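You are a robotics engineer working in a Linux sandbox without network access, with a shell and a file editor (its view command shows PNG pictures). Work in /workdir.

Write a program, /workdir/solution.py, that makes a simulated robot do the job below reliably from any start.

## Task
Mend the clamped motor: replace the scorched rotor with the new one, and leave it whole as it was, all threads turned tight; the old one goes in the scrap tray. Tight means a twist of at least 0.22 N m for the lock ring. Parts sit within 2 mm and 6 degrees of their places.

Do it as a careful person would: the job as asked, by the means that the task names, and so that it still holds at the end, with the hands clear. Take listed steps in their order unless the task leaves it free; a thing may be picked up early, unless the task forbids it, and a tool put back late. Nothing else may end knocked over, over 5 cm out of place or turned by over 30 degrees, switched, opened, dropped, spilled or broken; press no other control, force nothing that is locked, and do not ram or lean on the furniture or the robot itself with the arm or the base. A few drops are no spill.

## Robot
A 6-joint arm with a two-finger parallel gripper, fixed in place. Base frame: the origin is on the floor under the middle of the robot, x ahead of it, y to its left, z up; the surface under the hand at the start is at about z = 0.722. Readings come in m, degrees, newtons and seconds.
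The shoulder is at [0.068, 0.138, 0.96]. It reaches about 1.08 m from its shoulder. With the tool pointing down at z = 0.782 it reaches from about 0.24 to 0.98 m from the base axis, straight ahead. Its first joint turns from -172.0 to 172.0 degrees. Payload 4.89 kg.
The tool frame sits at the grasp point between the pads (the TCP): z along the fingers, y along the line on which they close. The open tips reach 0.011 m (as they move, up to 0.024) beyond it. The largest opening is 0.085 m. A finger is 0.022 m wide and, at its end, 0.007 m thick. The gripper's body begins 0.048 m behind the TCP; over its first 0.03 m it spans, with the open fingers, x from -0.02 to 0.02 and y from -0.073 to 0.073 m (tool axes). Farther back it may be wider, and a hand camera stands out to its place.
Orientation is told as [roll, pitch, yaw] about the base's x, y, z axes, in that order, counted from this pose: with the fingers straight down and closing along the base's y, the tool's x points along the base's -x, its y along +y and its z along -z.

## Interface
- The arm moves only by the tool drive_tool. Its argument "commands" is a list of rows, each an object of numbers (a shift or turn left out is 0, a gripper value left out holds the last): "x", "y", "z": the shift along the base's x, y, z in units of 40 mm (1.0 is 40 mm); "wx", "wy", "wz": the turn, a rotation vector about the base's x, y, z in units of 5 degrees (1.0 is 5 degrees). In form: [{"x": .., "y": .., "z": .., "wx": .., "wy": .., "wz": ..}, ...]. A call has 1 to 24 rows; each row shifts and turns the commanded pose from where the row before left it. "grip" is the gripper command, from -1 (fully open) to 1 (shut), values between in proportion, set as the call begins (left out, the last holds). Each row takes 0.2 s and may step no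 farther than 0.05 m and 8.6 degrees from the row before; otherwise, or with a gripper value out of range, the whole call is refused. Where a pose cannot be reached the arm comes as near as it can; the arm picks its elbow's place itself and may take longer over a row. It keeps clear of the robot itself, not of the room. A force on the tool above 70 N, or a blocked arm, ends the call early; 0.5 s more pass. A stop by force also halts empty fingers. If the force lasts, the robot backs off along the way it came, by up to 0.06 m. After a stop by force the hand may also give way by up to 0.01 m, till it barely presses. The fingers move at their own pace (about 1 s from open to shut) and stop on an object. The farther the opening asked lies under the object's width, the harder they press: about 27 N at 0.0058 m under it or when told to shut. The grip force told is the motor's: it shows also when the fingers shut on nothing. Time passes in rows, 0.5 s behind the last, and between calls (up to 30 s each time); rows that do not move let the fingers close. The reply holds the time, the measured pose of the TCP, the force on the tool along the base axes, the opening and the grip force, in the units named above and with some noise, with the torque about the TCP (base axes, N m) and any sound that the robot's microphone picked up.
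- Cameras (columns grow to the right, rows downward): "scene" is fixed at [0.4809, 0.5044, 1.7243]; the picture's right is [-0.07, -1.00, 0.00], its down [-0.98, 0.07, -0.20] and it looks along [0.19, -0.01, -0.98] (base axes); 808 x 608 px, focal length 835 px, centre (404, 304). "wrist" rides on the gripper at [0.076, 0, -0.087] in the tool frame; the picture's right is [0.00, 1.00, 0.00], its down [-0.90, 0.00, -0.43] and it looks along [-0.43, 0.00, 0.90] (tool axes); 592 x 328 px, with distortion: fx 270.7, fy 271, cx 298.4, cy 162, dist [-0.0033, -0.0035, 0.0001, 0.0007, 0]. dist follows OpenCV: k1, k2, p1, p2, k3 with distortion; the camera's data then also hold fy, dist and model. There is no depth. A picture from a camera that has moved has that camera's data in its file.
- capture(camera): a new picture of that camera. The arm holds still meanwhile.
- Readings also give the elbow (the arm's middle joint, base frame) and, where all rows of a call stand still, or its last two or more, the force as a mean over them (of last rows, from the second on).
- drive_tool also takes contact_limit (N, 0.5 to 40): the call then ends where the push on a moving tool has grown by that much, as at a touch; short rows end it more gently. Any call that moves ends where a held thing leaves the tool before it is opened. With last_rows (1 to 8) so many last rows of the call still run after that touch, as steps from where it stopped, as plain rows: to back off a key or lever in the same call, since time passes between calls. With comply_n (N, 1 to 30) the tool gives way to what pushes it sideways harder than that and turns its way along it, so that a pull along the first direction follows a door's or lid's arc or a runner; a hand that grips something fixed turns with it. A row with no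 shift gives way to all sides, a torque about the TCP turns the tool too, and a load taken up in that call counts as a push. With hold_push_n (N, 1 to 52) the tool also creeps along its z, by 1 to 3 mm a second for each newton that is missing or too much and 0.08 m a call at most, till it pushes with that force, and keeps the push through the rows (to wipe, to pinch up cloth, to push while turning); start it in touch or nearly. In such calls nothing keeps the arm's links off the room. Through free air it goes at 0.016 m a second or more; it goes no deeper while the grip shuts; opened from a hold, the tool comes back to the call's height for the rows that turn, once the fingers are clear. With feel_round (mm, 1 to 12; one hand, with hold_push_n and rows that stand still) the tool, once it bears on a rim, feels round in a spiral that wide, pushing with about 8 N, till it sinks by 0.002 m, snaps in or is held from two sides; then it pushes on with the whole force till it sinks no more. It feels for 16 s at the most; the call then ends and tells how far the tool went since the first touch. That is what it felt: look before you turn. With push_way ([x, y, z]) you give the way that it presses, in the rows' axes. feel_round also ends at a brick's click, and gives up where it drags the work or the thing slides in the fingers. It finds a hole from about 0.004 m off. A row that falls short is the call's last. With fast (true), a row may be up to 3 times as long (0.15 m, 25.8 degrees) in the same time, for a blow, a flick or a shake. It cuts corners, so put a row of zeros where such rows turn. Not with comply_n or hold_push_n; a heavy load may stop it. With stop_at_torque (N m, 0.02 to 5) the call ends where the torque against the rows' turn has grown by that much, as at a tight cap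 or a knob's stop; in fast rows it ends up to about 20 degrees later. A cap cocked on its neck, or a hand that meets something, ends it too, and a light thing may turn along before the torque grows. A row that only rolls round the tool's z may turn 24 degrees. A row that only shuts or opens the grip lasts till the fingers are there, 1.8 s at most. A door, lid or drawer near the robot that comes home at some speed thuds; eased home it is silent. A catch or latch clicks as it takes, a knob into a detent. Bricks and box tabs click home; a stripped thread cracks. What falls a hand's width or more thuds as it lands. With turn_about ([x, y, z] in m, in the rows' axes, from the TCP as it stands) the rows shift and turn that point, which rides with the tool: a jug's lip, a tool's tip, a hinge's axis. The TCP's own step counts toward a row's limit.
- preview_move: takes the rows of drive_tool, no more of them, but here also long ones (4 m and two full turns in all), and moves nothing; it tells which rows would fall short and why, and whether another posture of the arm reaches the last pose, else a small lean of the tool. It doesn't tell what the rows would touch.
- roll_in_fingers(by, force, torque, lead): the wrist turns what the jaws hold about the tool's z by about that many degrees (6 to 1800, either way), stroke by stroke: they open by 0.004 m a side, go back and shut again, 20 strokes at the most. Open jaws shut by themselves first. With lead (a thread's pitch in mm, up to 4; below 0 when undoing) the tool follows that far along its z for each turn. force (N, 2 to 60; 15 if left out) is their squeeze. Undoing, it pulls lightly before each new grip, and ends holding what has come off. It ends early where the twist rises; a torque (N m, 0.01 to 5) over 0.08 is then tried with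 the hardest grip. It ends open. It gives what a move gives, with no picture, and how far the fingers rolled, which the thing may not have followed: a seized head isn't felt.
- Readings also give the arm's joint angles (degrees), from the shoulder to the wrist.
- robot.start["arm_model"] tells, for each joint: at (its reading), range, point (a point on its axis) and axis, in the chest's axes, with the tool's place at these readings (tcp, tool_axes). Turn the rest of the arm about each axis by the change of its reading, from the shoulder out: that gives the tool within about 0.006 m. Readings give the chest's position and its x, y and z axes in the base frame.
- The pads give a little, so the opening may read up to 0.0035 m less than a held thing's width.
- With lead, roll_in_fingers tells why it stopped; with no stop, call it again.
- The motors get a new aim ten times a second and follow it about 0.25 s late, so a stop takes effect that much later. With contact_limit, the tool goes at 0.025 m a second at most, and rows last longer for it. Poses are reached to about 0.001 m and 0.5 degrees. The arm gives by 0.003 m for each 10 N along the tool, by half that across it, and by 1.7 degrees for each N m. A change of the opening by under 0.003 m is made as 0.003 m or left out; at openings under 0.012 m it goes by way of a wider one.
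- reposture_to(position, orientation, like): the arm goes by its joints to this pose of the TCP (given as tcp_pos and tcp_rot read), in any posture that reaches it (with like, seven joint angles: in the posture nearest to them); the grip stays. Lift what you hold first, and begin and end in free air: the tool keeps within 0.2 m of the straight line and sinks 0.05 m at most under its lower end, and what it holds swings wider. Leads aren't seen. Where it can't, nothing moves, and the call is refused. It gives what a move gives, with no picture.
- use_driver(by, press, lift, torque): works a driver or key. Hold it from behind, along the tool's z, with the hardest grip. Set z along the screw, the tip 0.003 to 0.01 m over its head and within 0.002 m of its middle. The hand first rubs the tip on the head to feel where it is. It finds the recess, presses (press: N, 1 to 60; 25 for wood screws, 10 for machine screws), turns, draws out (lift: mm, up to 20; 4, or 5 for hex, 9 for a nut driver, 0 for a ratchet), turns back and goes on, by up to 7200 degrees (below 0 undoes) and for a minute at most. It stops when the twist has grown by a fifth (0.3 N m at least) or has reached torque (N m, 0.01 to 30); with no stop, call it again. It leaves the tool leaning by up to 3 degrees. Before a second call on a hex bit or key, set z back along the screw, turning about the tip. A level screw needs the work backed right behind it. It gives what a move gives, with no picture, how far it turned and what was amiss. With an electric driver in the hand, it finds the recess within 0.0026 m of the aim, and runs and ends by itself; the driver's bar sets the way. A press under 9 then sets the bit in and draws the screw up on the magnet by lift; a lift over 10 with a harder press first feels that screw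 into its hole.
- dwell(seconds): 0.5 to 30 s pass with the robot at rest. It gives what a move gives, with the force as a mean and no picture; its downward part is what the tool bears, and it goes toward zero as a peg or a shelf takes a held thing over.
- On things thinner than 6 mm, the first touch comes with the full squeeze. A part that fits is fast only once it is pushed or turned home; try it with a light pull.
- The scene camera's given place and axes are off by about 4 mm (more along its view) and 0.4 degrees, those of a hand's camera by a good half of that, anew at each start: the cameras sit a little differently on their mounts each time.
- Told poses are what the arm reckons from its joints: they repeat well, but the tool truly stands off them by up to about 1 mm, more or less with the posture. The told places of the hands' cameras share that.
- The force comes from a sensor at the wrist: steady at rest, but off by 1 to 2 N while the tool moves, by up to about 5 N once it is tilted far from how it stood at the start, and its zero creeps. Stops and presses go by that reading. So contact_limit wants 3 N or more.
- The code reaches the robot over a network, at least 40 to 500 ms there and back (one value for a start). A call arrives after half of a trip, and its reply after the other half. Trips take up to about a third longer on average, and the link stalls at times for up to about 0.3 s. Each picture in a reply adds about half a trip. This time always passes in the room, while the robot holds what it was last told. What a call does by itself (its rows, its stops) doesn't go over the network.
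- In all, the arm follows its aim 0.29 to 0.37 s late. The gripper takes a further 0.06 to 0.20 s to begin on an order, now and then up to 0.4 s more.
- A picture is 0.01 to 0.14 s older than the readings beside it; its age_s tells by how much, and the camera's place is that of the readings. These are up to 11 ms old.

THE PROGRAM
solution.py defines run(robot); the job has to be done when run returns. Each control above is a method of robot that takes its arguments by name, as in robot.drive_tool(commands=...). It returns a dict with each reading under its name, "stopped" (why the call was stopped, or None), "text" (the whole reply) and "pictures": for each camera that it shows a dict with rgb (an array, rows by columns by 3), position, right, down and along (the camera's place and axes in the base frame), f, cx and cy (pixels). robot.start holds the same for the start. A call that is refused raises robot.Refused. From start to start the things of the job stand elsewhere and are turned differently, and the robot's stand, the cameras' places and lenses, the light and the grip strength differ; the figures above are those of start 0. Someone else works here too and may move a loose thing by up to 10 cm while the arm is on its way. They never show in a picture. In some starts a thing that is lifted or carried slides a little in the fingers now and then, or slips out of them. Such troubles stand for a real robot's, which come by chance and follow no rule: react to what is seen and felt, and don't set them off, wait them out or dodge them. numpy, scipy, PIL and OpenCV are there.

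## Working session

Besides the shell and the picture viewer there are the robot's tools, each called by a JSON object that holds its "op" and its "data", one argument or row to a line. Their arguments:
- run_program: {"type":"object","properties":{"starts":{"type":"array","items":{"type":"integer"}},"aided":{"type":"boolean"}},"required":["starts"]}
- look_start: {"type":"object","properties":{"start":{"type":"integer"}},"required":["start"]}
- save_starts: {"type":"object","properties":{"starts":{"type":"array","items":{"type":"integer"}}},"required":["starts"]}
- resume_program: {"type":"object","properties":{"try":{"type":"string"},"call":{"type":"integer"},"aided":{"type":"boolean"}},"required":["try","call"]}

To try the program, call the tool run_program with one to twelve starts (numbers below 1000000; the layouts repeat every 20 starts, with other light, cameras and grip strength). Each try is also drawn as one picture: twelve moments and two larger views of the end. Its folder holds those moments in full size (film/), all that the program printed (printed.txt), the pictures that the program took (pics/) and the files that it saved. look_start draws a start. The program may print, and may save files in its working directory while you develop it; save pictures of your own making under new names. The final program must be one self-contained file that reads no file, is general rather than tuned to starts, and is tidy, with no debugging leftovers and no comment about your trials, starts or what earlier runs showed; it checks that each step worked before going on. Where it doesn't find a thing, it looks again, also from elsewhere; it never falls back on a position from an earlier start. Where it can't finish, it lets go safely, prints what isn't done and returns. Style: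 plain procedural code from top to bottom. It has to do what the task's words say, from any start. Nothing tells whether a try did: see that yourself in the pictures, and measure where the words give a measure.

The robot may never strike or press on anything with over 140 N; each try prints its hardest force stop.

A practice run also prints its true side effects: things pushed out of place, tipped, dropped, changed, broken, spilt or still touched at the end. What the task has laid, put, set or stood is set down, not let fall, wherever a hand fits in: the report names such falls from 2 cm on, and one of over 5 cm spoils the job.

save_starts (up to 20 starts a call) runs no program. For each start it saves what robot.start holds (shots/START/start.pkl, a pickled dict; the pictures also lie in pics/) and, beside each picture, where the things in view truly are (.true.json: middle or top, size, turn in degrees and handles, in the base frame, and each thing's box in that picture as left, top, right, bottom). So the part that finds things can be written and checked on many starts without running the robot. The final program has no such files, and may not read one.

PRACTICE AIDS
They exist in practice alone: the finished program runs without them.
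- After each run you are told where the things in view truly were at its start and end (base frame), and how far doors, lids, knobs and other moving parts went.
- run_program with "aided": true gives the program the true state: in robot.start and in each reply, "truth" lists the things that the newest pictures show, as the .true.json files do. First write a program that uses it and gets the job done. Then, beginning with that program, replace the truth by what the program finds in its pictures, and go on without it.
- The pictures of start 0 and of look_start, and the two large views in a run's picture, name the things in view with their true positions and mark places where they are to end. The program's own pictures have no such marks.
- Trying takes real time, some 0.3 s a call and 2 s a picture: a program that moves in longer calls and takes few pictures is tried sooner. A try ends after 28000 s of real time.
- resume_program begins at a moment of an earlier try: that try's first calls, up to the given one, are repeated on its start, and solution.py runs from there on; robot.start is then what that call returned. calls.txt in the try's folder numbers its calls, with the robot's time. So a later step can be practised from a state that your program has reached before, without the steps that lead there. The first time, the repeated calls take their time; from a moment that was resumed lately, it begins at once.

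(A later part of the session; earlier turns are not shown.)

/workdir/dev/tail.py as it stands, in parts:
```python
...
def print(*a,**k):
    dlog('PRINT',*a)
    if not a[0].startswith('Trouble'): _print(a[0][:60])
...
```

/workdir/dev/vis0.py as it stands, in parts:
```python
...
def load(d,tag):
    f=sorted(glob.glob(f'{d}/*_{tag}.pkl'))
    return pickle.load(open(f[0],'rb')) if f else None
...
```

```bash
cd /workdir; cat src/c_job.py
```

```text
# ---------------------------------------------------------------- handling

def held_pose():
    """The held part as the hand's camera sees it: how far it has shifted and swung in the fingers."""
    held, axes = job["held"], tool_turn()
    view = dict(look(), jaws=axes[:, 1] / (gap() / 2))
    centre, turn = tcp() + axes @ held["centre"], axes @ held["turn"]
    way, reach = (turn[:, 2], 0.022) if "rotor" in held["name"] else (axes[:, 0], 0.009)
    seen = fit([view], held["name"], centre, turn, [0.001 * axes[:, 1], reach * way], [15 * axes[:, 1]])
    swing = Rotation.from_matrix(seen["turn"] @ turn.T).as_rotvec(degrees=True)
    return np.array([(seen["centre"] - centre) @ way, swing @ axes[:, 1]])


def take_hold(name, centre, tilt):
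    """Notes how the part lies in the shut fingers."""
    inside = tool_turn().T @ (centre - tcp())
    angle = tilt - job["aim"][2]
    job["bumps"] = []
    job["held"] = dict(name=name, centre=inside * [1, 0, 1], angle=angle, gap=gap(),
                       turn=DOWN @ turned(0, angle))
    if name in RINGS:
        job["held"]["at first"] = held_pose()


def lift():
    """Draws the held part straight up, slowly while it is on a shaft or in a bore."""
    name, (place, yaw, pitch) = job["held"]["name"], job["aim"]
    if min(apart(place, job["motor"]), apart(place, job["stand"])) > 0.045:
        return rise(0.02, step=0.01)
    clear = TABLE + (0.19 if "rotor" in name else 0.16)
    if feel_to(np.array([*place[:2], max(clear, place[2] + 0.01)]), yaw, pitch, touch=15):
        job["held"] = None
        raise RuntimeError(f"the {name} is stuck")


def pick(name, centre, tilt, grip):
    """Takes a part whose axis has this tilt in the plane of the hand's pitch."""
    if grip is None:
        raise RuntimeError(f"the {name} is out of reach")
    place, yaw, pitch = grip
    width = PARTS[name]["width"]
    if abs(gap() - width - 0.014) > 0.003:
        set_gap(width + 0.014)
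    if apart(place, tcp()) > 0.002 or abs(yaw - job["aim"][1]) + abs(pitch - job["aim"][2]) > 2:
        travel(place + 0.035 * UP, yaw, pitch)
    if feel_to(place, yaw, pitch) and tcp()[2] > place[2] + 0.002:
        job["places"][name]["lost"] = True
        tips = [tcp() + tool_turn() @ [0, side * (gap() / 2 + 0.004), finger_reach(gap())] for side in (-1, 1)]
        job["bumps"] += [(x, y, 0.002, z - TABLE) for x, y, z in tips]
        raise RuntimeError(f"the fingers met something on the way to the {name}")
    set_gap(0)
    if not -0.003 < gap() - width < (0.007 if tilt else 0.003):
        job["places"][name]["lost"] = True
        raise RuntimeError(f"the fingers did not get the {name}")
    take_hold(name, centre, tilt)
    lift()


def holding_pose(centre, yaw, tilt):
    """The hand pose that brings the held part's middle to centre, with its axis at this tilt."""
    pitch = tilt - job["held"]["angle"]
    return centre - hand_turn(yaw, pitch) @ job["held"]["centre"], yaw, pitch


def release(centre, turn):
    name = job["held"]["name"]
    job["held"] = None
    job["places"][name] = dict(centre=centre, turn=turn)
    set_gap(gap() + 0.014)
    rise(0.035, step=0.01)


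def set_down(tilt=0, margin=0):
    """Puts the held part on a free place of the table, with its axis at this tilt."""
    name = job["held"]["name"]
    on_side = abs(tilt) == 90
    height = PARTS[name]["radius" if on_side else "foot"]
    simple = tilt == 0 and abs(job["held"]["angle"]) < 20
    spots = free_spots(name, margin if simple else 0.04 if "rotor" in name else 0.02)
    if not simple:
        spots = [spot for spot in spots if spot[0] < job["motor"][0] - 0.14]
    poses = [holding_pose(spot + height * UP, yaw, tilt)
             for spot in spots[:40] for yaw in ((0,) if simple else (90, -90))]
    pose = roomiest(name, poses, need=0) if poses else None
    if pose is None:
        raise RuntimeError(f"there is no room to put the {name} down")
    place, yaw, pitch = pose
    centre = place + hand_turn(yaw, pitch) @ job["held"]["centre"]
    travel(place + 0.03 * UP, yaw, pitch)
    feel_to(place - 0.012 * UP, yaw, pitch)
    release(centre, turned(yaw, tilt))


def quarter_turn_pad(height, next_height):
    """Where on the pads a part can be held with the fingertips off the table at -30 and at 60."""
    across, depth = np.meshgrid(np.arange(-8, 8.1, 0.5) / 1000, np.arange(1, 6.1, 0.5) / 1000)
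    before = height - 0.866 * depth - 0.5 * (0.011 - across)
    after = next_height - 0.5 * depth - 0.866 * (0.011 + across)
    merit = 5 * np.minimum(before, 0.0012) + np.minimum(after, 0.0012) + 0.1 * depth - 0.05 * abs(across)
    return across.flat[merit.argmax()], depth.flat[merit.argmax()]


def make_room(name, centre, grip):
    """If the hand has no room for this grip, parks the nearest ring elsewhere; tells whether it did."""
    if grip and clearance(*grip, PARTS[name]["width"] + 0.014, obstacles(name)) > 0.002:
        return False
    for other in neighbours(name, centre)[:1]:
        pose = locate(other)
        if yaw_and_tilt(pose)[1] == 0 and apart(pose["centre"], centre) < 0.07:
            pick(other, pose["centre"], 0, grip_from_above(other, pose["centre"]))
            set_down(margin=0.02)
            return True
    return False


def rearrange(name, pose):
    """Takes a part that lies awkwardly and puts it down squarely where the hand has room."""
    yaw, tilt = yaw_and_tilt(pose)
    square = 90 if "rotor" in name else 90 * round(tilt / 90)
    yaws = [yaw + (0 if square >= tilt else 180) + turns for turns in (0, -360)]
    if abs(square - tilt) < 15:
        yaws = [yaw + half for half in (0, -180, 180, -360)] if square == 90 else range(-120, 121, 15)
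    pad = (0, 0.005) if square == 90 else None
    grip = roomiest(name, [grip_pose(name, pose["centre"] - along * pose["turn"][:, 2], yaw, 0, pad)
                           for along in ((0.03, 0.02, 0.04, 0.012, 0.05, -0.004) if "rotor" in name else [0])
                           for yaw in sorted(yaws, key=abs)])
    if not make_room(name, pose["centre"] - ROTOR_MIDDLE * ("rotor" in name) * pose["turn"][:, 2], grip):
        x, _, z = turned(grip[1] if grip else 0).T @ pose["turn"][:, 2]
        tilt = np.degrees(np.arctan2(x, z))
        pick(name, pose["centre"], tilt, grip)
        set_down(np.copysign(square, tilt))


def turn_up(name, pose):
    """Turns a ring that lies on its side or upside down a quarter turn toward upright."""
    part = PARTS[name]
    yaw, tilt = yaw_and_tilt(pose)
    if abs(tilt - 90) < 15:
        tilt, heights, yaws = -90, (part["radius"], part["foot"]), [yaw - 180, yaw + 180]
    else:
        tilt, heights, yaws = -180, (part["foot"], part["radius"]), range(-120, 121, 30)
    centre = np.array([*pose["centre"][:2], TABLE + heights[0]])
    grips = [grip_pose(name, centre, yaw, -30, quarter_turn_pad(*heights)) for yaw in yaws]
    flat = np.dot(pose["turn"][:, 2], turned(grips[0][1], tilt)[:, 2]) > 0.96
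    grip = flat and abs(pose["centre"][2] - centre[2]) < 0.004 and roomiest(name, grips, need=0.004)
    if not grip:
        return rearrange(name, pose)
    pick(name, centre, tilt, grip)
    set_down(tilt + 90)


def in_tray(pose):
    tray = job["places"]["tray"]
    ends = [pose["centre"] + along * pose["turn"][:, 2] - tray["centre"] for along in (-0.0715, 0.0325)]
    return all((abs(end @ tray["turn"]) < [0.069, 0.044, 0.014]).all() for end in ends)


def pick_lying_rotor(name, pose):
    """Takes the rotor from the table with the hand leaning; tells whether there was room for that."""
    yaw, tilt = yaw_and_tilt(pose)
    if abs(tilt - 90) > 8 or pose["centre"][2] > TABLE + 0.0125:
        return False
    centre = np.array([*pose["centre"][:2], TABLE + PARTS[name]["radius"]])
    if name == "old rotor":
        point, pitch, pad = centre - 0.02 * turned(yaw)[:, 0], 45, (-0.002, 0.003)
    else:
        point, pitch, pad = centre, 60, (-0.0025, 0.002)
    grip = roomiest(name, [grip_pose(name, point, yaw + turns, pitch, pad) for turns in (0, 360, -360)], 0.004)
    if grip:
        pick(name, centre, 90, grip)
    return bool(grip)


def fetch(name, pose):
    """Ends holding the part so that it can be put in upright or, the old rotor, laid flat."""
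    for _ in range(8):
        centre, tilt = pose["centre"], yaw_and_tilt(pose)[1]
        if name == "old rotor" and tilt < 15:
            grips = [grip_pose(name, centre, yaw, -45, (0.0096, 0.0014)) for yaw in (0, 30, -30, 60, -60)]
            return pick(name, centre, 0, roomiest(name, grips))
        if tilt == 0 or (name == "new rotor" and tilt < 15):
            grip = grip_pose(name, centre, job["aim"][1])
            if centre[2] > TABLE + 0.06 or not make_room(name, centre, grip):
                return pick(name, centre, 0, grip)
        elif name in RINGS:
            turn_up(name, pose)
        elif pick_lying_rotor(name, pose):
            return
        else:
            rearrange(name, pose)
        pose = locate(name)
    raise RuntimeError(f"the {name} could not be set upright")


def check_hold(first_try):
    """Makes sure that a ring has not shifted in the fingers, and allows for it if a rotor has."""
    held = job["held"]
    shift, swing = held_pose() - held.get("at first", 0)
    if held["name"] in RINGS:
        if abs(shift) > 0.0015 or abs(np.radians(swing)) * PARTS[held["name"]]["radius"] > 0.0022:
            raise RuntimeError(f"the {held['name']} has shifted in the fingers")
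        return
    if abs(shift) > 0.003:
        held["centre"] = held["centre"] + shift * held["turn"][:, 2]
    if abs(swing) > (8 if first_try else 1.5):
        held.update(angle=held["angle"] + swing, turn=DOWN @ turned(0, held["angle"] + swing))


def insert(seat, play):
    """Lowers the held part to within play of its seat, trying a little to each side if it catches."""
    name = job["held"]["name"]
    entry = TABLE + PARTS[name]["foot"] + (0.095 if "rotor" in name else SHAFT_TOP + 0.008) - seat[2]
    travel(*holding_pose(seat + (entry + 0.015 * ("rotor" in name)) * UP, 0, 0))
    for count, (x, y) in enumerate([(0, 0), (0, 0), (1, 0), (-1, 0), (0, 1), (0, -1), (2, 0), (-2, 0),
                                    (1, 1), (-1, -1), (1, -1), (-1, 1), (3, 0), (-3, 0)]):
        check_hold(count == 0)
        place, yaw, pitch = holding_pose(seat + [0.0011 * x, 0.0011 * y, 0], 0, 0)
        move((place + entry * UP, yaw, pitch), step=0.008)
        feel_to(place - 0.004 * UP, yaw, pitch, touch=3.5)
        if tcp()[2] < place[2] + play:
            return
        move((np.array([*tcp()[:2], place[2] + entry]), yaw, pitch), step=0.008)
    raise RuntimeError(f"the {name} does not go in")


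def let_go():
    """Puts away whatever is held and takes the hand up."""
    held = job["held"]
    tilt = held and held["angle"] + job["aim"][2]
    if held and held["name"] in RINGS:
        set_down(90 * round(tilt / 90))
    elif held and held["angle"] > 25:
        set_down(90)
    elif held:
        insert(job["stand"] + STAND_SEAT * UP, 0.012)
        release(job["stand"] + STAND_SEAT * UP, UPRIGHT)
    elif gap() < 0.06:
        set_gap(gap() + 0.014)
    rise(max(0.0, TABLE + 0.165 - job["aim"][0][2]), step=0.015)


# ---------------------------------------------------------------- the steps of the job

def calibrated(views, top, mount):
    """The top of the motor and the camera's mounting with which all the views agree."""
    pixels = []
    for view in (remounted(view, mount) for view in views):
        ray = (top - view["eye"]) / np.linalg.norm(top - view["eye"])
        seen = fit([view], "motor", top, shifts=[*level(0.006), 0.006 * ray])
        if seen["edge"] < 1.2 or seen["colour"] < 0.55:
            raise RuntimeError("the motor was not where it had seemed")
        pixels.append(project(view, seen["centre"]))

    def misfit(values):
        errors = [project(remounted(view, values[2:]), top + [*values[:2], 0]) - pixel
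                  for view, pixel in zip(views, pixels)]
        return np.concatenate([np.ravel(errors) / 0.25, values[2:5] / 0.002, values[5:] / 0.2])

    solution = least_squares(misfit, np.zeros(8), x_scale=[0.001] * 5 + [0.1] * 3)
    if abs(solution.fun).max() > 8:
        raise RuntimeError("the views of the motor do not agree")
    return top + [*solution.x[:2], 0], solution.x[2:]


def measure_motor():
    """Finds the motor's axis and, from views all round it, how the hand's camera really sits."""
    job["mount"] = np.zeros(6)
    set_gap(OPEN)
    top = find("motor", TABLE + BELL_TOP, BENCH_MIDDLE, 1.5)["centre"]
    views = []
    for back, height, yaw in ((0.2, 0.18, 0), (0, 0.13, 0), (0, 0.045, -120), (0, 0.045, 120),
                              (0, 0.045, 0), (0, 0.005, 0)):
        move((top + [-back, 0, height], yaw, 0))
        views.append(look())
        if height > 0.1:
            seen = fit(views[-1:], "motor", top, shifts=level(0.025))
            if seen["edge"] < 1.2 or seen["colour"] < 0.55:
                raise RuntimeError("the motor was not where it had seemed")
            top = seen["centre"]
    top, job["mount"] = calibrated(views, *calibrated(views, top, job["mount"]))
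    job["motor"] = top - BELL_TOP * UP
    job["survey"] = remounted(views[0], job["mount"])
    job["places"] = {name: dict(centre=seat_of(name), turn=UPRIGHT) for name in PARTS}
    travel(top + [-0.15, 0, 0.1])


def find_tray():
    job["places"]["tray"] = find("tray", TABLE + 0.012, job["motor"], 1.5)


def find_new_rotor():
    rough = find("rotor top", TABLE + STAND_SEAT, job["motor"], 1.0)["centre"]
    travel(rough + 0.12 * UP)
    pose = fit([look()], "rotor top", rough, shifts=level(0.025))
    if pose["edge"] < 0.85 or pose["colour"] < 0.7:
        raise RuntimeError("the new rotor was not where it had seemed")
    job["places"]["new rotor"] = pose
    job["stand"] = pose["centre"] - STAND_SEAT * UP


def on_thread(pose):
    """Whether the lock ring sits squarely on the motor, screwed down or not."""
    return (apart(pose["centre"], job["motor"]) < 0.003 and yaw_and_tilt(pose)[1] < 8
            and pose["centre"][2] < seat_of("lock ring")[2] + PARTS["lock ring"]["play"])


def reach_round_ring(pose):
    set_gap(PARTS["lock ring"]["width"] + 0.014)
    place, yaw, pitch = grip_pose("lock ring", np.array([*job["motor"][:2], pose["centre"][2]]), 0)
    travel(place + 0.035 * UP)
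    if feel_to(place, yaw, pitch):
        raise RuntimeError("the fingers met something on the way to the lock ring")


def unscrew(pose):
    """Undoes the lock ring and ends holding it."""
    reach_round_ring(pose)
    job["places"]["lock ring"]["lost"] = True
    for _ in range(4):
        if "come off" in roll(-1800, 30, -1.0):
            take_hold("lock ring", tcp() + 0.0168 * tool_turn()[:, 2], 0)
            lift()
            return move((job["aim"][0], 0, 0))
    raise RuntimeError("the lock ring does not come off")


def parked(name, pose):
    """Whether a ring stands upright on the open table."""
    things = obstacles(name)
    room = (np.linalg.norm(things[:, :2] - pose["centre"][:2], axis=1) - things[:, 2]).min()
    return (yaw_and_tilt(pose)[1] == 0 and pose["centre"][2] < TABLE + PARTS[name]["foot"] + 0.001
            and room > PARTS[name]["radius"] + 0.02)


def take_off(name):
    for _ in range(3):
        pose = locate(name)
        if parked(name, pose):
            return
        if name == "lock ring" and on_thread(pose):
            job.setdefault("ring when tight", pose.get("seen", pose["centre"]))
            unscrew(pose)
        else:
            fetch(name, pose)
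        set_down()
    raise RuntimeError(f"the {name} could not be parked")


def tray_seen(colour):
    """Measures the tray again from where the hand is; tells whether that much of it shows."""
    tray = job["places"]["tray"]
    seen = fit([look()], "tray", tray["centre"], tray["turn"], level(0.02), [12 * UP])
    if seen["edge"] > 0.9 and seen["colour"] > colour:
        job["places"]["tray"] = seen
    return job["places"]["tray"] is seen


def pose_in_tray():
    """The hand pose that lays the held rotor along the middle of the tray."""
    tray = job["places"]["tray"]
    along = np.degrees(np.arctan2(tray["turn"][1, 0], tray["turn"][0, 0])) % 180
    outward = np.degrees(np.arctan2(tray["centre"][1], tray["centre"][0]))
    yaws = [(abs(off) + 0.2 * abs((along + half - outward) % 360 - 180), along + half + off)
            for half in (0, -180, 180, -360) for off in (0, -10, 10, -20, 20)]
    poses = [holding_pose(tray["centre"] + 0.003 * UP + ROTOR_MIDDLE * turned(yaw)[:, 0], yaw, 90)
             for _, yaw in sorted(yaws) if -175 < yaw - outward + 10 < 175]
    pose = roomiest("old rotor", poses, but=["tray"])
    if pose is None:
        raise RuntimeError("the tray is out of reach")
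    return pose


def scrap(name):
    pose = locate(name)
    if in_tray(pose):
        return
    fetch(name, pose)
    for _ in range(4):
        place, yaw, pitch = pose_in_tray()
        travel(place + turned(yaw) @ [0.08, 0, 0.13], yaw, pitch)
        if tray_seen(0.5):
            place, yaw, pitch = pose_in_tray()
            move((place + 0.13 * UP, yaw, pitch), (place + 0.07 * UP, yaw, pitch))
            feel_to(place - 0.01 * UP, yaw, pitch)
            centre = tcp() + tool_turn() @ job["held"]["centre"]
            if tray_seen(0.35) and in_tray(dict(centre=centre, turn=turned(yaw, 90))):
                break
            rise(0.13)
        find_tray()
    else:
        raise RuntimeError("the rotor could not be brought into the tray")
    release(np.array([*centre[:2], TABLE + 0.014]), turned(yaw, 90))
    rise(0.04)
    laid = job["places"][name]
    seen = fit([look()], name, laid["centre"], laid["turn"], level(0.015), [15 * UP])
    if not (seen["edge"] > 0.9 and seen["colour"] > 0.5 and in_tray(seen)):
        raise RuntimeError("the old rotor was not seen in the tray")
    job["places"][name] = seen


def put_on(name):
    pose = locate(name)
    if not seated(name, pose):
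        fetch(name, pose)
        insert(seat_of(name), PARTS[name]["play"])
        release(seat_of(name), UPRIGHT)
        if not seated(name, locate(name)):
            raise RuntimeError(f"the {name} is not on its seat")


def screw_on(name):
    pose = locate(name)
    if on_thread(pose):
        reach_round_ring(pose)
    else:
        fetch(name, pose)
        insert(seat_of(name), PARTS[name]["play"])
    job["held"] = None
    job["places"][name] = dict(centre=seat_of(name), turn=UPRIGHT)
    stop = ""
    for _ in range(4):
        stop = stop or roll(1800, 15, 1.0, torque=0.35)
    rise(0.035, step=0.01)
    pose = locate(name)
    if not ("torque" in stop and seated(name, pose)
            and apart(pose.get("seen", pose["centre"]), job["ring when tight"]) < 0.0009):
        take_off(name)
        raise RuntimeError("the lock ring did not come tight on its seat")


def run(robot):
    job.update(robot=robot, reply=robot.dwell(seconds=0.5), held=None, bumps=[])
    aim_from_readings()
    steps = [("find the motor", measure_motor), ("find the scrap tray", find_tray),
             ("find the new rotor", find_new_rotor)]
    steps += [(f"take off the {name}", take_off, name) for name in RINGS]
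    steps += [("lay the old rotor in the tray", scrap, "old rotor")]
    steps += [(f"put in the {name}", put_on, name) for name in ["new rotor"] + RINGS[:0:-1]]
    steps += [("screw the lock ring tight", screw_on, "lock ring")]
    failures = 0
    while steps and failures < 8:
        text, step, *names = steps[0]
        try:
            if failures:
                let_go()
            step(*names)
            steps, failures = steps[1:], 0
        except (RuntimeError, robot.Refused) as trouble:
            print(f"Trouble trying to {text}: {trouble}.")
            failures += 1
    try:
        let_go()
        rise(0.08)
    except (RuntimeError, robot.Refused) as trouble:
        print(f"Trouble taking the hand away: {trouble}.")
    print("Not done: " + "; ".join(step[0] for step in steps) + "." if steps else "The motor is mended.")
```

```bash
cd /workdir; cat dev/sum.py dev/around.sh dev/crops.py dev/sheet.py dev/ov.py dev/tv.py dev/stats.py; ls runs; ls shots/0 shots/0/pics
```

```text
import sys,glob,re
for f in sorted(sum([glob.glob('runs/%s/log.txt'%(p if '_' in p else p+'_*')) for p in sys.argv[1:]],[])):
    print('==',f.split('/')[1]); last=None; n=0
    for l in open(f):
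        l=l.rstrip().replace(', ',',')
        if l.startswith('  PIC'): n=l.split()[1]
        if l.startswith('FAULT'): print(' ',l)
        elif l.startswith('PRINT'):
            if 'slipped' not in l or not inj: print('  P',l[6:].replace('Trouble trying to ','')[:110])
            inj=False
        elif 'RES inspect' in l: print('   #%s'%n,l[16:].replace('yaw/tilt ','').replace('.0,',',').replace('.0]',']'))
        elif re.match(r'\d+ ',l):
            inj='INJECTED' in l or (globals().get('inj') and 'check_still' in l)
            st=l.split()[1].split('/'); k=[s for s in st if s in('turn_up','rearrange','make_room','pick_lying_rotor')]
            if k and k!=last and st[-1]=='set_gap' and 'pick' in st: print('    >',l.split()[0],'/'.join(k)); last=k
            if not k: last=None
            if 'heard' in l and 'INJ' not in l: print('    H',l.split()[0],l.split()[1][-50:],re.search(r"heard[^']*",l).group(0))
#!/bin/sh
# around.sh run pattern before after [nth]
n=$(grep -n "$2" runs/$1/log.txt | sed -n "${5:-1}p" | cut -d: -f1)
sed -n "$((n-$3)),$((n+$4))p" runs/$1/log.txt | sed 's/take_off/TO/; s/stopped in row [0-9]*: the force on the tool changed.*/TOUCH/; s/, /,/g' | cut -c1-190
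# crops around truth: python3 dev/crops.py out.png cols box run:n:name ...
import sys,pickle; sys.path.insert(0,'dev')
from tv import *
NMS = {'lock':'lock ring','bell':'end bell','sensor':'sensor ring','spacer':'rotor spacer','old':'scorched rotor','new':'new rotor','tray':'scrap tray'}
ims=[]; box=int(sys.argv[3]); size=1200//int(sys.argv[2])
for a in sys.argv[4:]:
    run,n,name=a.split(':')[:3]
    d=pickle.load(open('runs/%s/%03d.pkl'%(run,int(n)),'rb')); pic=list(d['pictures'].values())[0]
    v=make_view(pic)
    if d['mount'] is not None and 'wrist' in d['pictures']: v=remounted(v,d['mount'])
    T=[t for t in d['truth'] if t['name']==NMS[name] and 'centre' in t]
    c=project(v,np.array(T[0]['centre'])) if T else np.array([296,164.])
    im=cv2.resize(cv2.getRectSubPix(np.ascontiguousarray(pic['rgb'][...,::-1]),(2*box+1,2*box+1),tuple(map(float,c.round()))),(size,size),interpolation=cv2.INTER_CUBIC)
    cv2.putText(im,a[4:]+' t%s'%(T[0].get('tilt') if T else '?'),(4,14),0,.45,(255,0,0),1); ims.append(im)
c=int(sys.argv[2])
while len(ims)%c: ims.append(0*ims[0])
cv2.imwrite(sys.argv[1],np.vstack([np.hstack(ims[i:i+c]) for i in range(0,len(ims),c)]))
# sheet of raw pictures: python3 dev/sheet.py out.png cols run:n ...
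import sys,pickle,numpy as np,cv2
ims=[]
for a in sys.argv[3:]:
    run,n=a.split(':')[:2]
    d=pickle.load(open('runs/%s/%03d.pkl'%(run,int(n)),'rb')); pic=list(d['pictures'].values())[0]
    im=np.ascontiguousarray(pic['rgb'][...,::-1])
    if im.shape[0]!=328:
        im=cv2.resize(im[60:508],(592,328),interpolation=cv2.INTER_AREA)
    cv2.putText(im,a+' '+'/'.join(d['stack'][-3:-1]),(4,14),0,.45,(255,0,0),1); ims.append(im)
c=int(sys.argv[2])
while len(ims)%c: ims.append(0*ims[0])
cv2.imwrite(sys.argv[1],np.vstack([np.hstack(ims[i:i+c]) for i in range(0,len(ims),c)]))
# overlay: python3 dev/ov.py out.png run:n:name[:reach] ...
import sys,pickle; sys.path.insert(0,'dev')
from tv import *
NMS = {'lock ring':'lock ring','end bell':'end bell','sensor ring':'sensor ring','spacer':'rotor spacer','old rotor':'scorched rotor','new rotor':'new rotor','motor':'end bell','tray':'scrap tray'}
ims=[]
for a in sys.argv[2:]:
    run,n,name=a.split(':')[:3]
    d=pickle.load(open('runs/%s/%03d.pkl'%(run,int(n)),'rb')); pic=list(d['pictures'].values())[0]
    v=make_view(pic)
    if d['mount'] is not None and 'wrist' in d['pictures']: v=remounted(v,d['mount'])
    c=np.array([t['centre'] for t in d['truth'] if t['name']==NMS[name] and 'centre' in t][0])+(.012*UP if name=='motor' else .0195*UP if 'rotor' in name else 0)
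    p=fit([v],name,c,shifts=level(.008)); print(a,p['edge'],p['colour'],1e3*(p['centre']-c))
    ims.append(draw(v,pic['rgb'],name,p,box=90,size=540))
cv2.imwrite(sys.argv[1],np.hstack(ims))
import sys,pickle,glob,time; sys.path.insert(0,'src'); sys.path.insert(0,'dev')
from a_vision import *
from vis0 import load,truth,RUNS,toolR
np.set_printoptions(precision=2,suppress=True,linewidth=170)
def Rz(a): return Rotation.from_euler('z',a,degrees=True).as_matrix()
def draw(view,rgb,name,pose,box=60,size=300):
    e,p=outline(SHAPES[name],1000*(view['eye']-pose['centre'])@pose['turn']); uv=project(view,pose['centre']+e@pose['turn'].T); c=np.round(uv.mean(0)); sc=size/(2*box+1)
    im=cv2.resize(cv2.getRectSubPix(np.ascontiguousarray(rgb[...,::-1]),(2*box+1,2*box+1),tuple(map(float,c))),(size,size),interpolation=cv2.INTER_CUBIC)
    for q in uv: cv2.circle(im,tuple(np.round((q-c+box+.5)*sc-.5).astype(int)),1,(255,255,0),-1)
    return im
import re,sys,glob,collections,numpy as np
np.set_printoptions(precision=2,suppress=True,linewidth=170)
S=collections.defaultdict(list); H=collections.defaultdict(list)
for f in sorted(sum([glob.glob('runs/%s_start*/log.txt'%p) for p in sys.argv[1:]],[])):
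    last=None; stack=''
    for l in open(f):
        if l.startswith('  PIC'): stack=l.split()[3]
        m=re.match(r'\s+FIT (\w+) (.+?) edge ([\d.]+) col ([\d.]+) (\[.*?\]) tilt ([\d.]+) err (\[.*?\]) ttilt (\S+)',l)
        if m:
            who,name,e,c,p,t,err,tt=m.groups(); p=eval(p); err=eval(err)
            if who=='confirm' and np.hypot(*err[:2])<3: S[(name,'high' if p[2]>.79 else 'table', 'stand' if abs(p[2]-.7975)<1e-4 else '')].append([float(e),float(c),*err[:2]])
            cur=(name,float(e),float(c),tt)
        m=re.match(r'\s+RES held_pose \(\) (\[.*\])',l)
        if m:
            v=np.array(eval(m.group(1)))*[1e3,1]
            if 'take_hold' in stack: last=v; first=True
            elif last is not None and first: H[cur[0]].append([*(v-last),*last,cur[1],cur[2]]); first=False
for k,v in sorted(S.items()):
    v=np.array(v); print(k,len(v),'edge min %.2f med %.2f col min %.2f med %.2f'%(v[:,0].min(),np.median(v[:,0]),v[:,1].min(),np.median(v[:,1])),'err mean',v[:,2:].mean(0),'sd',v[:,2:].std(0))
for k,v in H.items():
    v=np.array(v); print(k,len(v),'\n dshift',v[:,0],'\n dswing',v[:,1].round(1),'\n shift0',v[:,2],'swing0',v[:,3].round(1))
002_start0
003_start0
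004_start0
005_start0
006_start0
007_start0
008_start0
009_start0
010_start0
011_start0
012_start0
013_start0
014_start1
015_start13
015_start14
015_start16
015_start5
015_start7
015_start9
016_start22
016_start23
016_start24
016_start26
016_start28
016_start30
016_start31
016_start32
016_start35
016_start37
016_start38
016_start39
017_start0
018_start1
019_start1
020_start0
020_start2
020_start22
020_start28
020_start3
020_start32
020_start4
020_start5
020_start6
020_start7
020_start8
020_start9
021_start0
021_start28
021_start5
021_start7
022_start10
022_start11
022_start12
022_start13
022_start14
022_start15
022_start16
022_start17
shots/0:
pics
start.pkl

shots/0/pics:
000_scene.json
000_scene.png
000_scene.true.json
000_wrist.json
000_wrist.png
000_wrist.true.json
```

View /workdir/start0/pics/000_scene.png

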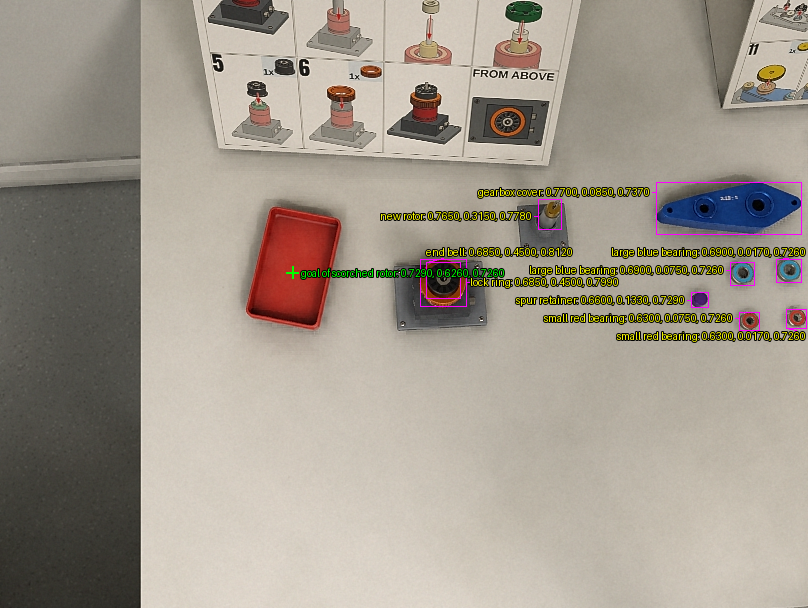

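```bash
cd /workdir; cat shots/0/pics/000_scene.true.json | head -c 3500; echo; python3 dev/sum.py 022_start14
```

```text
{"time_s": 0.0, "things": [{"name": "new rotor", "centre": [0.765, 0.315, 0.778], "size": [0.02, 0.02, 0.104], "yaw": -90.0, "tilt": 0, "foot_top_z": [0.726, 0.83], "box": [538, 199, 561, 229]}, {"name": "end bell", "centre": [0.685, 0.45, 0.812], "size": [0.042, 0.042, 0.024], "yaw": -90.0, "tilt": 0, "foot_top_z": [0.8, 0.824], "box": [426, 262, 460, 298]}, {"name": "lock ring", "centre": [0.685, 0.45, 0.799], "size": [0.052, 0.052, 0.015], "yaw": -90.0, "tilt": 0, "foot_top_z": [0.792, 0.807], "box": [420, 259, 466, 306]}, {"name": "scorched rotor", "centre": [0.685, 0.45, 0.784], "size": [0.02, 0.02, 0.104], "yaw": -90.0, "tilt": 0, "foot_top_z": [0.732, 0.836]}, {"name": "scrap tray", "top": [0.729, 0.626, 0.726], "size": [0.08, 0.13], "yaw": -105.0}, {"name": "small red bearing", "centre": [0.63, 0.075, 0.726], "size": [0.022, 0.022, 0.008], "yaw": -90.0, "tilt": 0, "foot_top_z": [0.722, 0.73], "box": [739, 312, 759, 330]}, {"name": "spur retainer", "centre": [0.66, 0.133, 0.729], "size": [0.017, 0.017, 0.014], "yaw": -90.0, "tilt": 0, "foot_top_z": [0.722, 0.736], "box": [691, 292, 708, 307]}, {"name": "small red bearing", "centre": [0.63, 0.017, 0.726], "size": [0.022, 0.022, 0.008], "yaw": -90.0, "tilt": 0, "foot_top_z": [0.722, 0.73], "box": [786, 309, 806, 328]}, {"name": "large blue bearing", "centre": [0.69, 0.075, 0.726], "size": [0.028, 0.028, 0.008], "yaw": -90.0, "tilt": 0, "foot_top_z": [0.722, 0.73], "box": [730, 262, 754, 285]}, {"name": "large blue bearing", "centre": [0.69, 0.017, 0.726], "size": [0.028, 0.028, 0.008], "yaw": -90.0, "tilt": 0, "foot_top_z": [0.722, 0.73], "box": [776, 259, 801, 282]}, {"name": "gearbox cover",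 "centre": [0.77, 0.085, 0.737], "size": [0.172, 0.059, 0.031], "yaw": -90.0, "tilt": 0, "foot_top_z": [0.722, 0.753], "box": [656, 182, 801, 234]}]}
== 022_start14
  P lay the old rotor in the tray: the old rotor slipped.
  P lay the old rotor in the tray: the old rotor slipped.
   #26 old rotor [0.634,0.7104,0.7311] [-90,90] edge 1.70 col 0.93 true [([0.635,0.711,0.732],90)]
    > 127 rearrange
  P lay the old rotor in the tray: there is no room to put the old rotor down.
  P lay the old rotor in the tray: the old rotor slipped.
   #29 old rotor [0.6252,0.728,0.7316] [-97,90] edge 1.67 col 0.96 true [([0.626,0.728,0.732],90)]
    > 210 rearrange
  P lay the old rotor in the tray: there is no room to put the old rotor down.
  P lay the old rotor in the tray: the arm did not get there (None).
  P lay the old rotor in the tray: the arm did not get there (None).
  P lay the old rotor in the tray: the arm did not get there (None).
  P Trouble taking the hand away: the arm did not get there (None).
  P Not done: lay the old rotor in the tray; put in the new rotor; put in the spacer; put in the sensor ring; put 
```

```bash
cd /workdir; n=$(grep -n "scrap" runs/022_start14/log.txt | head -1 | cut -d: -f1); sed -n "$n,\$p" runs/022_start14/log.txt | sed 's/take_off/TO/; s/stopped in row [0-9]*: the force on the tool changed.*/TOUCH/; s/, /,/g' | cut -c1-170 | awk '/PRE/{c++; if(c>2) next} !/PRE/{c=0} {print}' | head -90
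```

```text
87 scrap/locate/confirm/travel/move t=249 [0.7843,0.4492,0.8598] [-0.1,0.2,0.0] F [0.3,0.9,0.5] gap 0.0276  
  PIC 23 wrist scrap/locate/confirm/look
    FIT confirm rotor top edge 1.56 col 1.00 [0.7837,0.4502,0.8035] tilt 0.0 err [-1.3,0.2,0.0] ttilt 0
90 scrap/fetch/pick/travel/move t=252 [0.7747,0.4495,0.8613] [-0.2,-44.9,0.2] F [-1.1,2.1,1.7] gap 0.0276  
91 scrap/fetch/pick/feel_to/move t=255 [0.7749,0.4495,0.8265] [-0.2,-44.8,0.2] F [-1.6,1.7,2.1] gap 0.0276  
92 scrap/fetch/pick/set_gap t=257 [0.7748,0.4495,0.8265] [-0.3,-44.8,0.2] F [-1.5,2.1,2.2] gap 0.0161  
93 scrap/fetch/pick/lift/feel_to/move t=259 [0.7752,0.4496,0.8557] [-0.2,-44.8,0.2] F [-1.2,2.2,-0.8] gap 0.0048 stopped in row 9: the held thing left the tool; the comma
94 scrap/fetch/pick/lift/feel_to/move/check_still_held/set_gap t=260 [0.7753,0.4496,0.8554] [-0.2,-44.8,0.2] F [-1.0,2.0,-0.5] gap 0.0048  
PRINT Trouble trying to lay the old rotor in the tray: the old rotor slipped.
  PRE would fall short: row 5,6,7,8,9 (row 5: joint 3 at its end (1 is at the shoulder); short by 0.005 m and 3.
97 let_go/set_down/travel/move t=266 [0.6344,0.5769,0.8714] [-0.1,44.8,-90.2] F [2.5,0.8,0.0] gap 0.0048  
98 let_go/set_down/travel/move t=268 [0.635,0.5768,0.7716] [-0.1,45.1,-90.1] F [1.7,0.5,1.7] gap 0.0 stopped in row 3: the held thing left the tool; the commanded pose is
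99 let_go/set_down/travel/move/check_still_held/set_gap t=269 [0.6349,0.5767,0.7716] [-0.2,45.1,-90.1] F [2.1,1.0,1.3] gap 0.0  
PRINT Trouble trying to lay the old rotor in the tray: the old rotor slipped.
100 let_go/set_gap t=270 [0.6349,0.5768,0.7716] [-0.2,45.1,-90.1] F [2.0,0.8,1.5] gap 0.0139  
101 let_go/rise/move t=273 [0.6348,0.5764,0.8866] [-0.2,45.1,-90.2] F [1.8,0.7,0.7] gap 0.0139  
102 scrap/locate/search/set_gap t=275 [0.6348,0.5764,0.8867] [-0.2,45.1,-90.1] F [1.8,0.6,1.0] gap 0.0852  
103 scrap/locate/search/travel/move t=279 [0.6154,0.5767,0.9617] [-0.1,0.0,-0.2] F [0.0,0.1,0.0] gap 0.0852  
  PIC 24 wrist scrap/locate/search/look
106 scrap/locate/search/inspect/travel/move t=283 [0.6345,0.6908,0.8415] [0.2,0.2,90.0] F [0.4,0.7,0.5] gap 0.0852  
  PIC 25 wrist scrap/locate/search/inspect/look
109 scrap/locate/search/inspect/travel/move t=288 [0.6346,0.6911,0.8418] [-0.2,0.0,0.0] F [0.6,1.4,0.1] gap 0.0852  
  PIC 26 wrist scrap/locate/search/inspect/look
    RES inspect old rotor [0.634,0.7104,0.7311] yaw/tilt [-90.0,90.0] edge 1.70 col 0.93 true [([0.635,0.711,0.732],90)]
  PRE would fall short: row 2,3 (row 2: joint 3 at its end (1 is at the shoulder); short by 0.002 m and 7.0 degrees
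  PRE would fall short: row 2,3,4,5,6,7,8,10,11,12,13 (row 2: joint 3 at its end (1 is at the shoulder); s
127 scrap/fetch/rearrange/pick/set_gap t=297 [0.6346,0.6911,0.8414] [-0.1,-0.1,0.1] F [0.6,1.3,0.4] gap 0.03  
128 scrap/fetch/rearrange/pick/travel/move t=301 [0.6346,0.7025,0.7849] [0.1,-0.1,89.8] F [0.2,0.7,0.4] gap 0.03  
129 scrap/fetch/rearrange/pick/feel_to/move t=304 [0.6347,0.7022,0.7501] [0.1,-0.1,89.8] F [0.8,0.6,0.9] gap 0.03  
130 scrap/fetch/rearrange/pick/set_gap t=306 [0.6347,0.7022,0.7502] [0.1,-0.1,89.8] F [0.9,0.9,1.2] gap 0.0197  
131 scrap/fetch/rearrange/pick/lift/rise/move t=307 [0.6345,0.7025,0.77] [0.1,-0.1,89.8] F [0.8,0.5,-1.7] gap 0.0197  
  PRE would fall short: row 2 (row 2: joint 3 at its end (1 is at the shoulder); short by 0.032 m and 0.0 degrees; a
  PRE would fall short: row 2,3 (row 2: joint 3 at its end (1 is at the shoulder); short by 0.032 m and 0.0 degrees
PRINT Trouble trying to lay the old rotor in the tray: there is no room to put the old rotor down.
172 let_go/insert/travel/move t=317 [0.6345,0.7017,0.9036] [-0.1,-0.3,89.8] F [-0.1,1.1,-0.3] gap 0.0 stopped in row 5: the held thing left the tool; the commanded pose i
173 let_go/insert/travel/move/check_still_held/set_gap t=318 [0.6344,0.7016,0.9033] [-0.1,-0.3,89.8] F [0.3,0.7,-0.4] gap 0.0  
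PRINT Trouble trying to lay the old rotor in the tray: the old rotor slipped.
174 let_go/set_gap t=320 [0.6344,0.7016,0.9033] [0.0,-0.3,89.8] F [0.4,0.5,-0.3] gap 0.0139  
175 let_go/rise/move t=321 [0.6344,0.7016,0.9033] [0.0,-0.3,89.8] F [0.2,0.8,-0.2] gap 0.0139  
176 scrap/locate/search/set_gap t=323 [0.6344,0.7016,0.9033] [0.0,-0.3,89.8] F [0.5,0.8,-0.2] gap 0.0852  
177 scrap/locate/search/travel/move t=326 [0.6148,0.7001,0.957] [0.3,-0.4,6.9] F [0.5,0.5,0.3] gap 0.0852  
178 scrap/locate/search/travel/move t=328 [0.6138,0.7,0.9587] [0.3,-0.4,3.3] F [1.3,0.6,-0.2] gap 0.0852  
  PIC 27 wrist scrap/locate/search/look
181 scrap/locate/search/inspect/travel/move t=332 [0.6266,0.7088,0.8423] [0.2,0.2,90.1] F [1.0,0.1,0.6] gap 0.0852  
  PIC 28 wrist scrap/locate/search/inspect/look
184 scrap/locate/search/inspect/travel/move t=337 [0.6265,0.7084,0.8424] [-0.1,-0.1,0.4] F [1.1,0.7,0.4] gap 0.0852  
  PIC 29 wrist scrap/locate/search/inspect/look
    RES inspect old rotor [0.6252,0.728,0.7316] yaw/tilt [-97.0,90.0] edge 1.67 col 0.96 true [([0.626,0.728,0.732],90)]
  PRE would fall short: row 2,3 (row 2: joint 3 at its end (1 is at the shoulder); short by 0.002 m and 18.0 degree
  PRE would fall short: row 2,3,4,5,6,7,8,11,12,13 (row 2: joint 3 at its end (1 is at the shoulder); short
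210 scrap/fetch/rearrange/pick/set_gap t=347 [0.6264,0.7085,0.8423] [0.0,-0.1,0.2] F [0.5,1.1,1.0] gap 0.0305  
211 scrap/fetch/rearrange/pick/travel/move t=351 [0.6234,0.7039,0.7858] [0.1,0.1,83.5] F [1.1,1.0,0.4] gap 0.0305  
212 scrap/fetch/rearrange/pick/feel_to/move t=355 [0.6234,0.7037,0.7511] [0.0,0.1,83.5] F [0.7,0.3,0.4] gap 0.0305  
213 scrap/fetch/rearrange/pick/set_gap t=356 [0.6234,0.7037,0.7512] [0.0,0.1,83.4] F [0.9,0.5,0.6] gap 0.0151  
214 scrap/fetch/rearrange/pick/lift/rise/move t=358 [0.6233,0.7038,0.7713] [0.0,0.1,83.4] F [0.7,1.1,-1.5] gap 0.0151  
  PRE would fall short: row 2 (row 2: joint 3 at its end (1 is at the shoulder); short by 0.011 m and 0.0 degrees; a
  PRE would fall short: row 2 (row 2: joint 3 at its end (1 is at the shoulder); short by 0.011 m and 0.0 degrees; a
PRINT Trouble trying to lay the old rotor in the tray: there is no room to put the old rotor down.
255 let_go/insert/travel/move t=368 [0.6222,0.7027,0.9267] [-0.2,0.0,83.5] F [1.2,1.1,-1.2] gap 0.0151  
PRINT Trouble trying to lay the old rotor in the tray: the arm did not get there (None).
256 let_go/insert/travel/move t=369 [0.6214,0.7013,0.937] [0.0,-0.4,83.4] F [1.0,0.6,-1.3] gap 0.0151  
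PRINT Trouble trying to lay the old rotor in the tray: the arm did not get there (None).
257 let_go/insert/travel/move t=370 [0.6248,0.6926,0.9368] [-0.2,1.0,81.9] F [0.5,0.2,-1.1] gap 0.0151  
PRINT Trouble trying to lay the old rotor in the tray: the arm did not get there (None).
258 let_go/insert/travel/move t=371 [0.6279,0.6839,0.9357] [-0.4,2.2,80.4] F [-0.1,0.9,-1.1] gap 0.0151  
PRINT Trouble taking the hand away: the arm did not get there (None).
PRINT Not done: lay the old rotor in the tray; put in the new rotor; put in the spacer; put in the sensor ring; put in the end bell; screw the lock ring tight.
MOUNT [-0.0006486487304754428,-0.002766860767484059,0.0009249432570424025,0.029668018041286225,0.05624962044984432,0.18319239396964432] [0.7841290078095875,0.449757124694
```

```bash
cd /workdir; grep -l "left the tool" runs/*/log.txt runs/*/printed.txt 2>/dev/null | head -30; for f in runs/*/log.txt; do grep -B1 "left the tool" $f | grep -v INJECTED | grep -B1 "left the tool" | sed "s#^#$(echo $f | cut -d/ -f2) #; s/, /,/g" | cut -c1-200; done; grep -h "shifted" runs/*/log.txt | sort | uniq -c
```

```text
runs/015_start9/log.txt
runs/016_start28/log.txt
runs/020_start28/log.txt
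runs/020_start3/log.txt
runs/020_start32/log.txt
runs/020_start8/log.txt
runs/021_start7/log.txt
runs/022_start10/log.txt
runs/022_start11/log.txt
runs/022_start12/log.txt
runs/022_start13/log.txt
runs/022_start14/log.txt
runs/022_start15/log.txt
runs/022_start16/log.txt
runs/022_start17/log.txt
015_start9   LOOK regrip_sensor [0.531,0.34,0.727] tilt 0 yaw -90.0 inhand [ 1.1  0.5 20.5] gap 0.0316
015_start9 go t=277.3 [0.5304,0.3402,0.8632] [-2.3,-2.8,-5.5] F [-0.1,0.3,-0.7] T [-0.06,0.01,-0.01] gap 0.0 21.5 j7 29.5 ['stopped in row 4: the held thing left the tool; the commande']
016_start28   LOOK up_lock [0.635,0.4,0.868] tilt 1 yaw 79.0 inhand [ 0.4  0.1 16.7] gap 0.0522
016_start28 go t=133.0 [0.5228,0.4358,0.885] [-0.1,0.0,15.7] F [-0.2,-0.4,0.2] T [0.06,-0.04,-0.01] gap 0.0109 0.9 j7 15.5 ['heard: thud','stopped in row 21: the held thing left the tool; the command'
020_start28     RES held_offset () [0.0004,-2.5855]
020_start28 96 scrap/fetch/pick/lift/feel_to/move t=252 [0.6261,0.3995,0.8589] [0.0,-44.8,0.0] F [0.8,0.0,-2.3] gap 0.0049 stopped in row 9: the held thing left the tool; the commanded pose is  
020_start3 47 take_off/fetch/pick/lift/feel_to/move t=175 [0.684,0.3498,0.8821] [0.0,0.1,-0.2] F [-0.1,0.4,-0.6] gap 0.0371  
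020_start3 49 take_off/set_down/travel/move t=177 [0.5718,0.4004,0.8127] [-0.1,0.1,-0.2] F [0.4,-0.2,1.0] gap 0.0 stopped in row 7: the held thing left the tool; the commanded pose is  
020_start3 --
020_start3 174 scrap/fetch/pick/lift/rise/move t=409 [0.4861,0.369,0.7684] [-0.4,44.9,88.7] F [0.3,-1.5,-1.9] gap 0.0195  
020_start3 176 scrap/travel/move t=411 [0.5163,0.3866,0.9383] [0.0,44.8,101.7] F [-1.2,-1.1,-0.2] gap 0.0 stopped in row 7: the held thing left the tool; the commanded pose is  ['heard: thud']
020_start3 --
020_start3 480 scrap/fetch/pick/lift/rise/move t=972 [0.4849,0.367,0.7686] [0.0,44.9,90.6] F [-0.3,-0.9,-1.1] gap 0.0191  
020_start3 482 scrap/travel/move t=972 [0.4849,0.3673,0.7771] [0.0,44.9,90.6] F [-0.8,-0.6,-1.7] gap 0.0 stopped in row 1: the held thing left the tool; the commanded pose is  
020_start32 168 scrap/fetch/pick/lift/rise/move t=403 [0.4726,0.3922,0.7683] [0.2,45.0,90.0] F [-0.1,-0.7,-3.1] gap 0.0192  
020_start32 170 scrap/travel/move t=406 [0.5348,0.4463,0.9386] [0.2,45.0,122.7] F [0.0,-1.5,-0.8] gap 0.0 stopped in row 10: the held thing left the tool; the commanded pose is ['heard: thud']
020_start8 490 scrap/fetch/pick/lift/rise/move t=889 [0.4216,0.3902,0.7687] [-0.1,45.2,89.0] F [-1.3,-0.7,-1.1] gap 0.0192  
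020_start8 492 scrap/travel/move t=891 [0.4213,0.3902,0.9084] [-0.3,44.9,89.0] F [-0.7,-0.9,0.6] gap 0.0 stopped in row 5: the held thing left the tool; the commanded pose is  
021_start7 176 screw_on/fetch/pick/lift/rise/move t=378 [0.5244,0.3616,0.7645] [0.0,0.1,0.0] F [-0.1,-0.4,-0.4] gap 0.052  
021_start7 177 screw_on/insert/travel/move t=379 [0.5245,0.3615,0.8681] [0.2,-0.3,0.0] F [-0.2,-0.6,-0.4] gap 0.0256 stopped in row 4: the held thing left the tool; the commanded pose is  
022_start12 48 take_off/fetch/pick/lift/feel_to/move t=194 [0.6852,0.3996,0.8821] [0.1,0.2,-0.1] F [0.7,0.1,-0.5] gap 0.0372  
022_start12 50 take_off/set_down/travel/move t=196 [0.5719,0.4366,0.8209] [0.0,0.3,-0.2] F [0.1,0.8,0.7] gap 0.0 stopped in row 6: the held thing left the tool; the commanded pose is  ['heard: thud']
022_start14 92 scrap/fetch/pick/set_gap t=257 [0.7748,0.4495,0.8265] [-0.3,-44.8,0.2] F [-1.5,2.1,2.2] gap 0.0161  
022_start14 93 scrap/fetch/pick/lift/feel_to/move t=259 [0.7752,0.4496,0.8557] [-0.2,-44.8,0.2] F [-1.2,2.2,-0.8] gap 0.0048 stopped in row 9: the held thing left the tool; the commanded pose is  
022_start14 --
022_start14 97 let_go/set_down/travel/move t=266 [0.6344,0.5769,0.8714] [-0.1,44.8,-90.2] F [2.5,0.8,0.0] gap 0.0048  
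022_start14 98 let_go/set_down/travel/move t=268 [0.635,0.5768,0.7716] [-0.1,45.1,-90.1] F [1.7,0.5,1.7] gap 0.0 stopped in row 3: the held thing left the tool; the commanded pose is  
022_start14 --
022_start14 PRINT Trouble trying to lay the old rotor in the tray: there is no room to put the old rotor down.
022_start14 172 let_go/insert/travel/move t=317 [0.6345,0.7017,0.9036] [-0.1,-0.3,89.8] F [-0.1,1.1,-0.3] gap 0.0 stopped in row 5: the held thing left the tool; the commanded pose is  
022_start15     RES held_pose () [-0.0005,-2.2935]
022_start15 218 screw_on/fetch/pick/lift/rise/move t=507 [0.5236,0.313,0.7645] [-0.3,0.0,-0.1] F [0.2,0.2,-0.5] gap 0.0343 stopped in row 3: the held thing left the tool; the commanded pose is  
      1 PRINT Trouble trying to put in the end bell: the end bell has shifted in the fingers.
      1 PRINT Trouble trying to put in the spacer: the spacer has shifted in the fingers.
```

```bash
cd /workdir; python3 - <<'E'
import pickle,numpy as np
d=pickle.load(open('shots/0/start.pkl','rb'))
print(d.keys()); 
import json
m=d['arm_model']; print(json.dumps(m,default=lambda x:np.round(x,4).tolist())[:1800])
E
```

```text
dict_keys(['stopped', 'text', 'time_s', 'tcp_pos', 'tcp_rot', 'wrist_force', 'ft_torque', 'finger_gap', 'finger_force', 'joint angles', 'elbow', 'chest position', 'chest axes', 'pictures', 'arm_model'])
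{"at": [-3.32, 0.79, 0.0, 104.81, 105.56, 90.02, -3.34], "range": [[-170.0, 170.0], [-95.0, 112.0], [0.0, 0.0], [2.0, 164.0], [-66.0, 273.0], [-170.0, 170.0], [-175.0, 175.0]], "point": [[0.06, 0.0, 0.0], [0.068, 0.1378, 0.0], [0.068, 0.1378, 0.0], [0.0662, 0.0067, 0.425], [0.4432, -0.0152, 0.3195], [0.4505, 0.1115, 0.3195], [0.5503, 0.1057, 0.2195]], "axis": [[0.0, 0.0, 1.0], [0.058, 0.9983, 0.0], [0.0, 0.0, 0.0], [0.058, 0.9983, 0.0], [-0.058, -0.9983, 0.0], [-0.9983, 0.058, 0.0006], [-0.0006, -0.0003, -1.0]], "slides": [false, false, false, false, false, false, false], "tcp": [0.5502, 0.1057, 0.0774], "tool_axes": [[-1.0, -0.0002, 0.0006], [-0.0002, 1.0, -0.0003], [-0.0006, -0.0003, -1.0]]}
```

```bash
cd /workdir; python3 dev/sum.py 022_start11 | cut -c1-150; python3 dev/sheet.py /tmp/s.png 2 022_start11:2 022_start11:3 022_start11:42 022_start11:43 022_start11:44 022_start11:50; grep -n -B3 -A2 "70 N\|above 70\|force above" runs/022_start10/log.txt | sed 's/, /,/g' | cut -c1-220 | head -20
```

```text
== 022_start11
  FAULT sensor ring take_off row 7 of 9 tumble False [0.5232,0.3369,0.778]
   #23 sensor ring [0.5237,0.369,0.7277] [32,178] edge 1.54 col 0.91 true [([0.523,0.369,0.726],180)]
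    > 88 turn_up
   #27 sensor ring [0.486,0.3239,0.7387] [-90,90] edge 1.63 col 0.82 true [([0.486,0.324,0.738],90)]
    > 111 turn_up
  FAULT new rotor put_on row 5 of 7 tumble False [0.6353,0.4499,0.9254]
   #40 ('new rotor',) None at [0.636,0.449,0.804] true [([0.688,0.451,0.732],90)]
   #43 new rotor [0.6885,0.449,0.7333] [-92,90] edge 1.49 col 0.66 true [([0.688,0.451,0.732],90)]
    > 198 rearrange
  P put in the new rotor: the fingers met something on the way to the new rotor.
   #46 new rotor [0.6956,0.4467,0.7282] [-107,79] edge 1.08 col 0.99 true [([0.688,0.451,0.732],90)]
    > 213 rearrange
  P put in the new rotor: the fingers met something on the way to the new rotor.
   #49 new rotor [0.6867,0.4495,0.732] [-92,89] edge 1.41 col 0.72 true [([0.686,0.451,0.732],90)]
    > 228 rearrange
  P put in the new rotor: the fingers met something on the way to the new rotor.
   #52 new rotor [0.6907,0.4484,0.7349] [-100,89] edge 1.21 col 0.91 true [([0.686,0.451,0.732],90)]
    > 243 rearrange
  P put in the new rotor: the fingers met something on the way to the new rotor.
   #55 new rotor [0.6869,0.4497,0.7316] [-93,88] edge 1.44 col 0.69 true [([0.686,0.451,0.732],90)]
    > 258 rearrange
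  P put in the new rotor: the fingers met something on the way to the new rotor.
   #58 new rotor [0.6901,0.4486,0.733] [-98,88] edge 1.24 col 0.85 true [([0.686,0.451,0.732],90)]
    > 275 rearrange
  P put in the new rotor: the fingers met something on the way to the new rotor.
   #61 new rotor [0.6932,0.4473,0.7338] [-108,84] edge 1.18 col 0.96 true [([0.687,0.45,0.732],90)]
    > 290 rearrange
  P put in the new rotor: the fingers met something on the way to the new rotor.
  P Not done: put in the new rotor; put in the spacer; put in the sensor ring; put in the end bell; screw the lock
279-  PIC 93 wrist take_off/locate/search/inspect/look
280-    RES inspect ('end bell',) None at [0.819,0.501,0.742] true []
281-  PIC 94 scene take_off/locate/search/outlooks/look
282:280 take_off/locate/search/inspect/travel/move t=541 [0.2738,0.4311,0.8607] [0.2,0.0,89.8] F [1.3,-0.4,2.7] gap 0.0851 stopped in row 20: the force on the tool passed its limit at 70 N (the 
283:PRINT Trouble trying to take off the end bell: the arm did not get there (stopped in row 20: the force on the tool passed its limit at 70 N (the readings are from after the stop); the commanded pose is now the measur
284-281 let_go/rise/move t=542 [0.2737,0.4311,0.8866] [0.0,0.0,89.7] F [-0.1,0.1,-0.5] gap 0.0851  
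285-282 take_off/locate/search/set_gap t=543 [0.2738,0.4312,0.8865] [0.0,0.1,89.7] F [0.0,0.2,-0.4] gap 0.0851  
```

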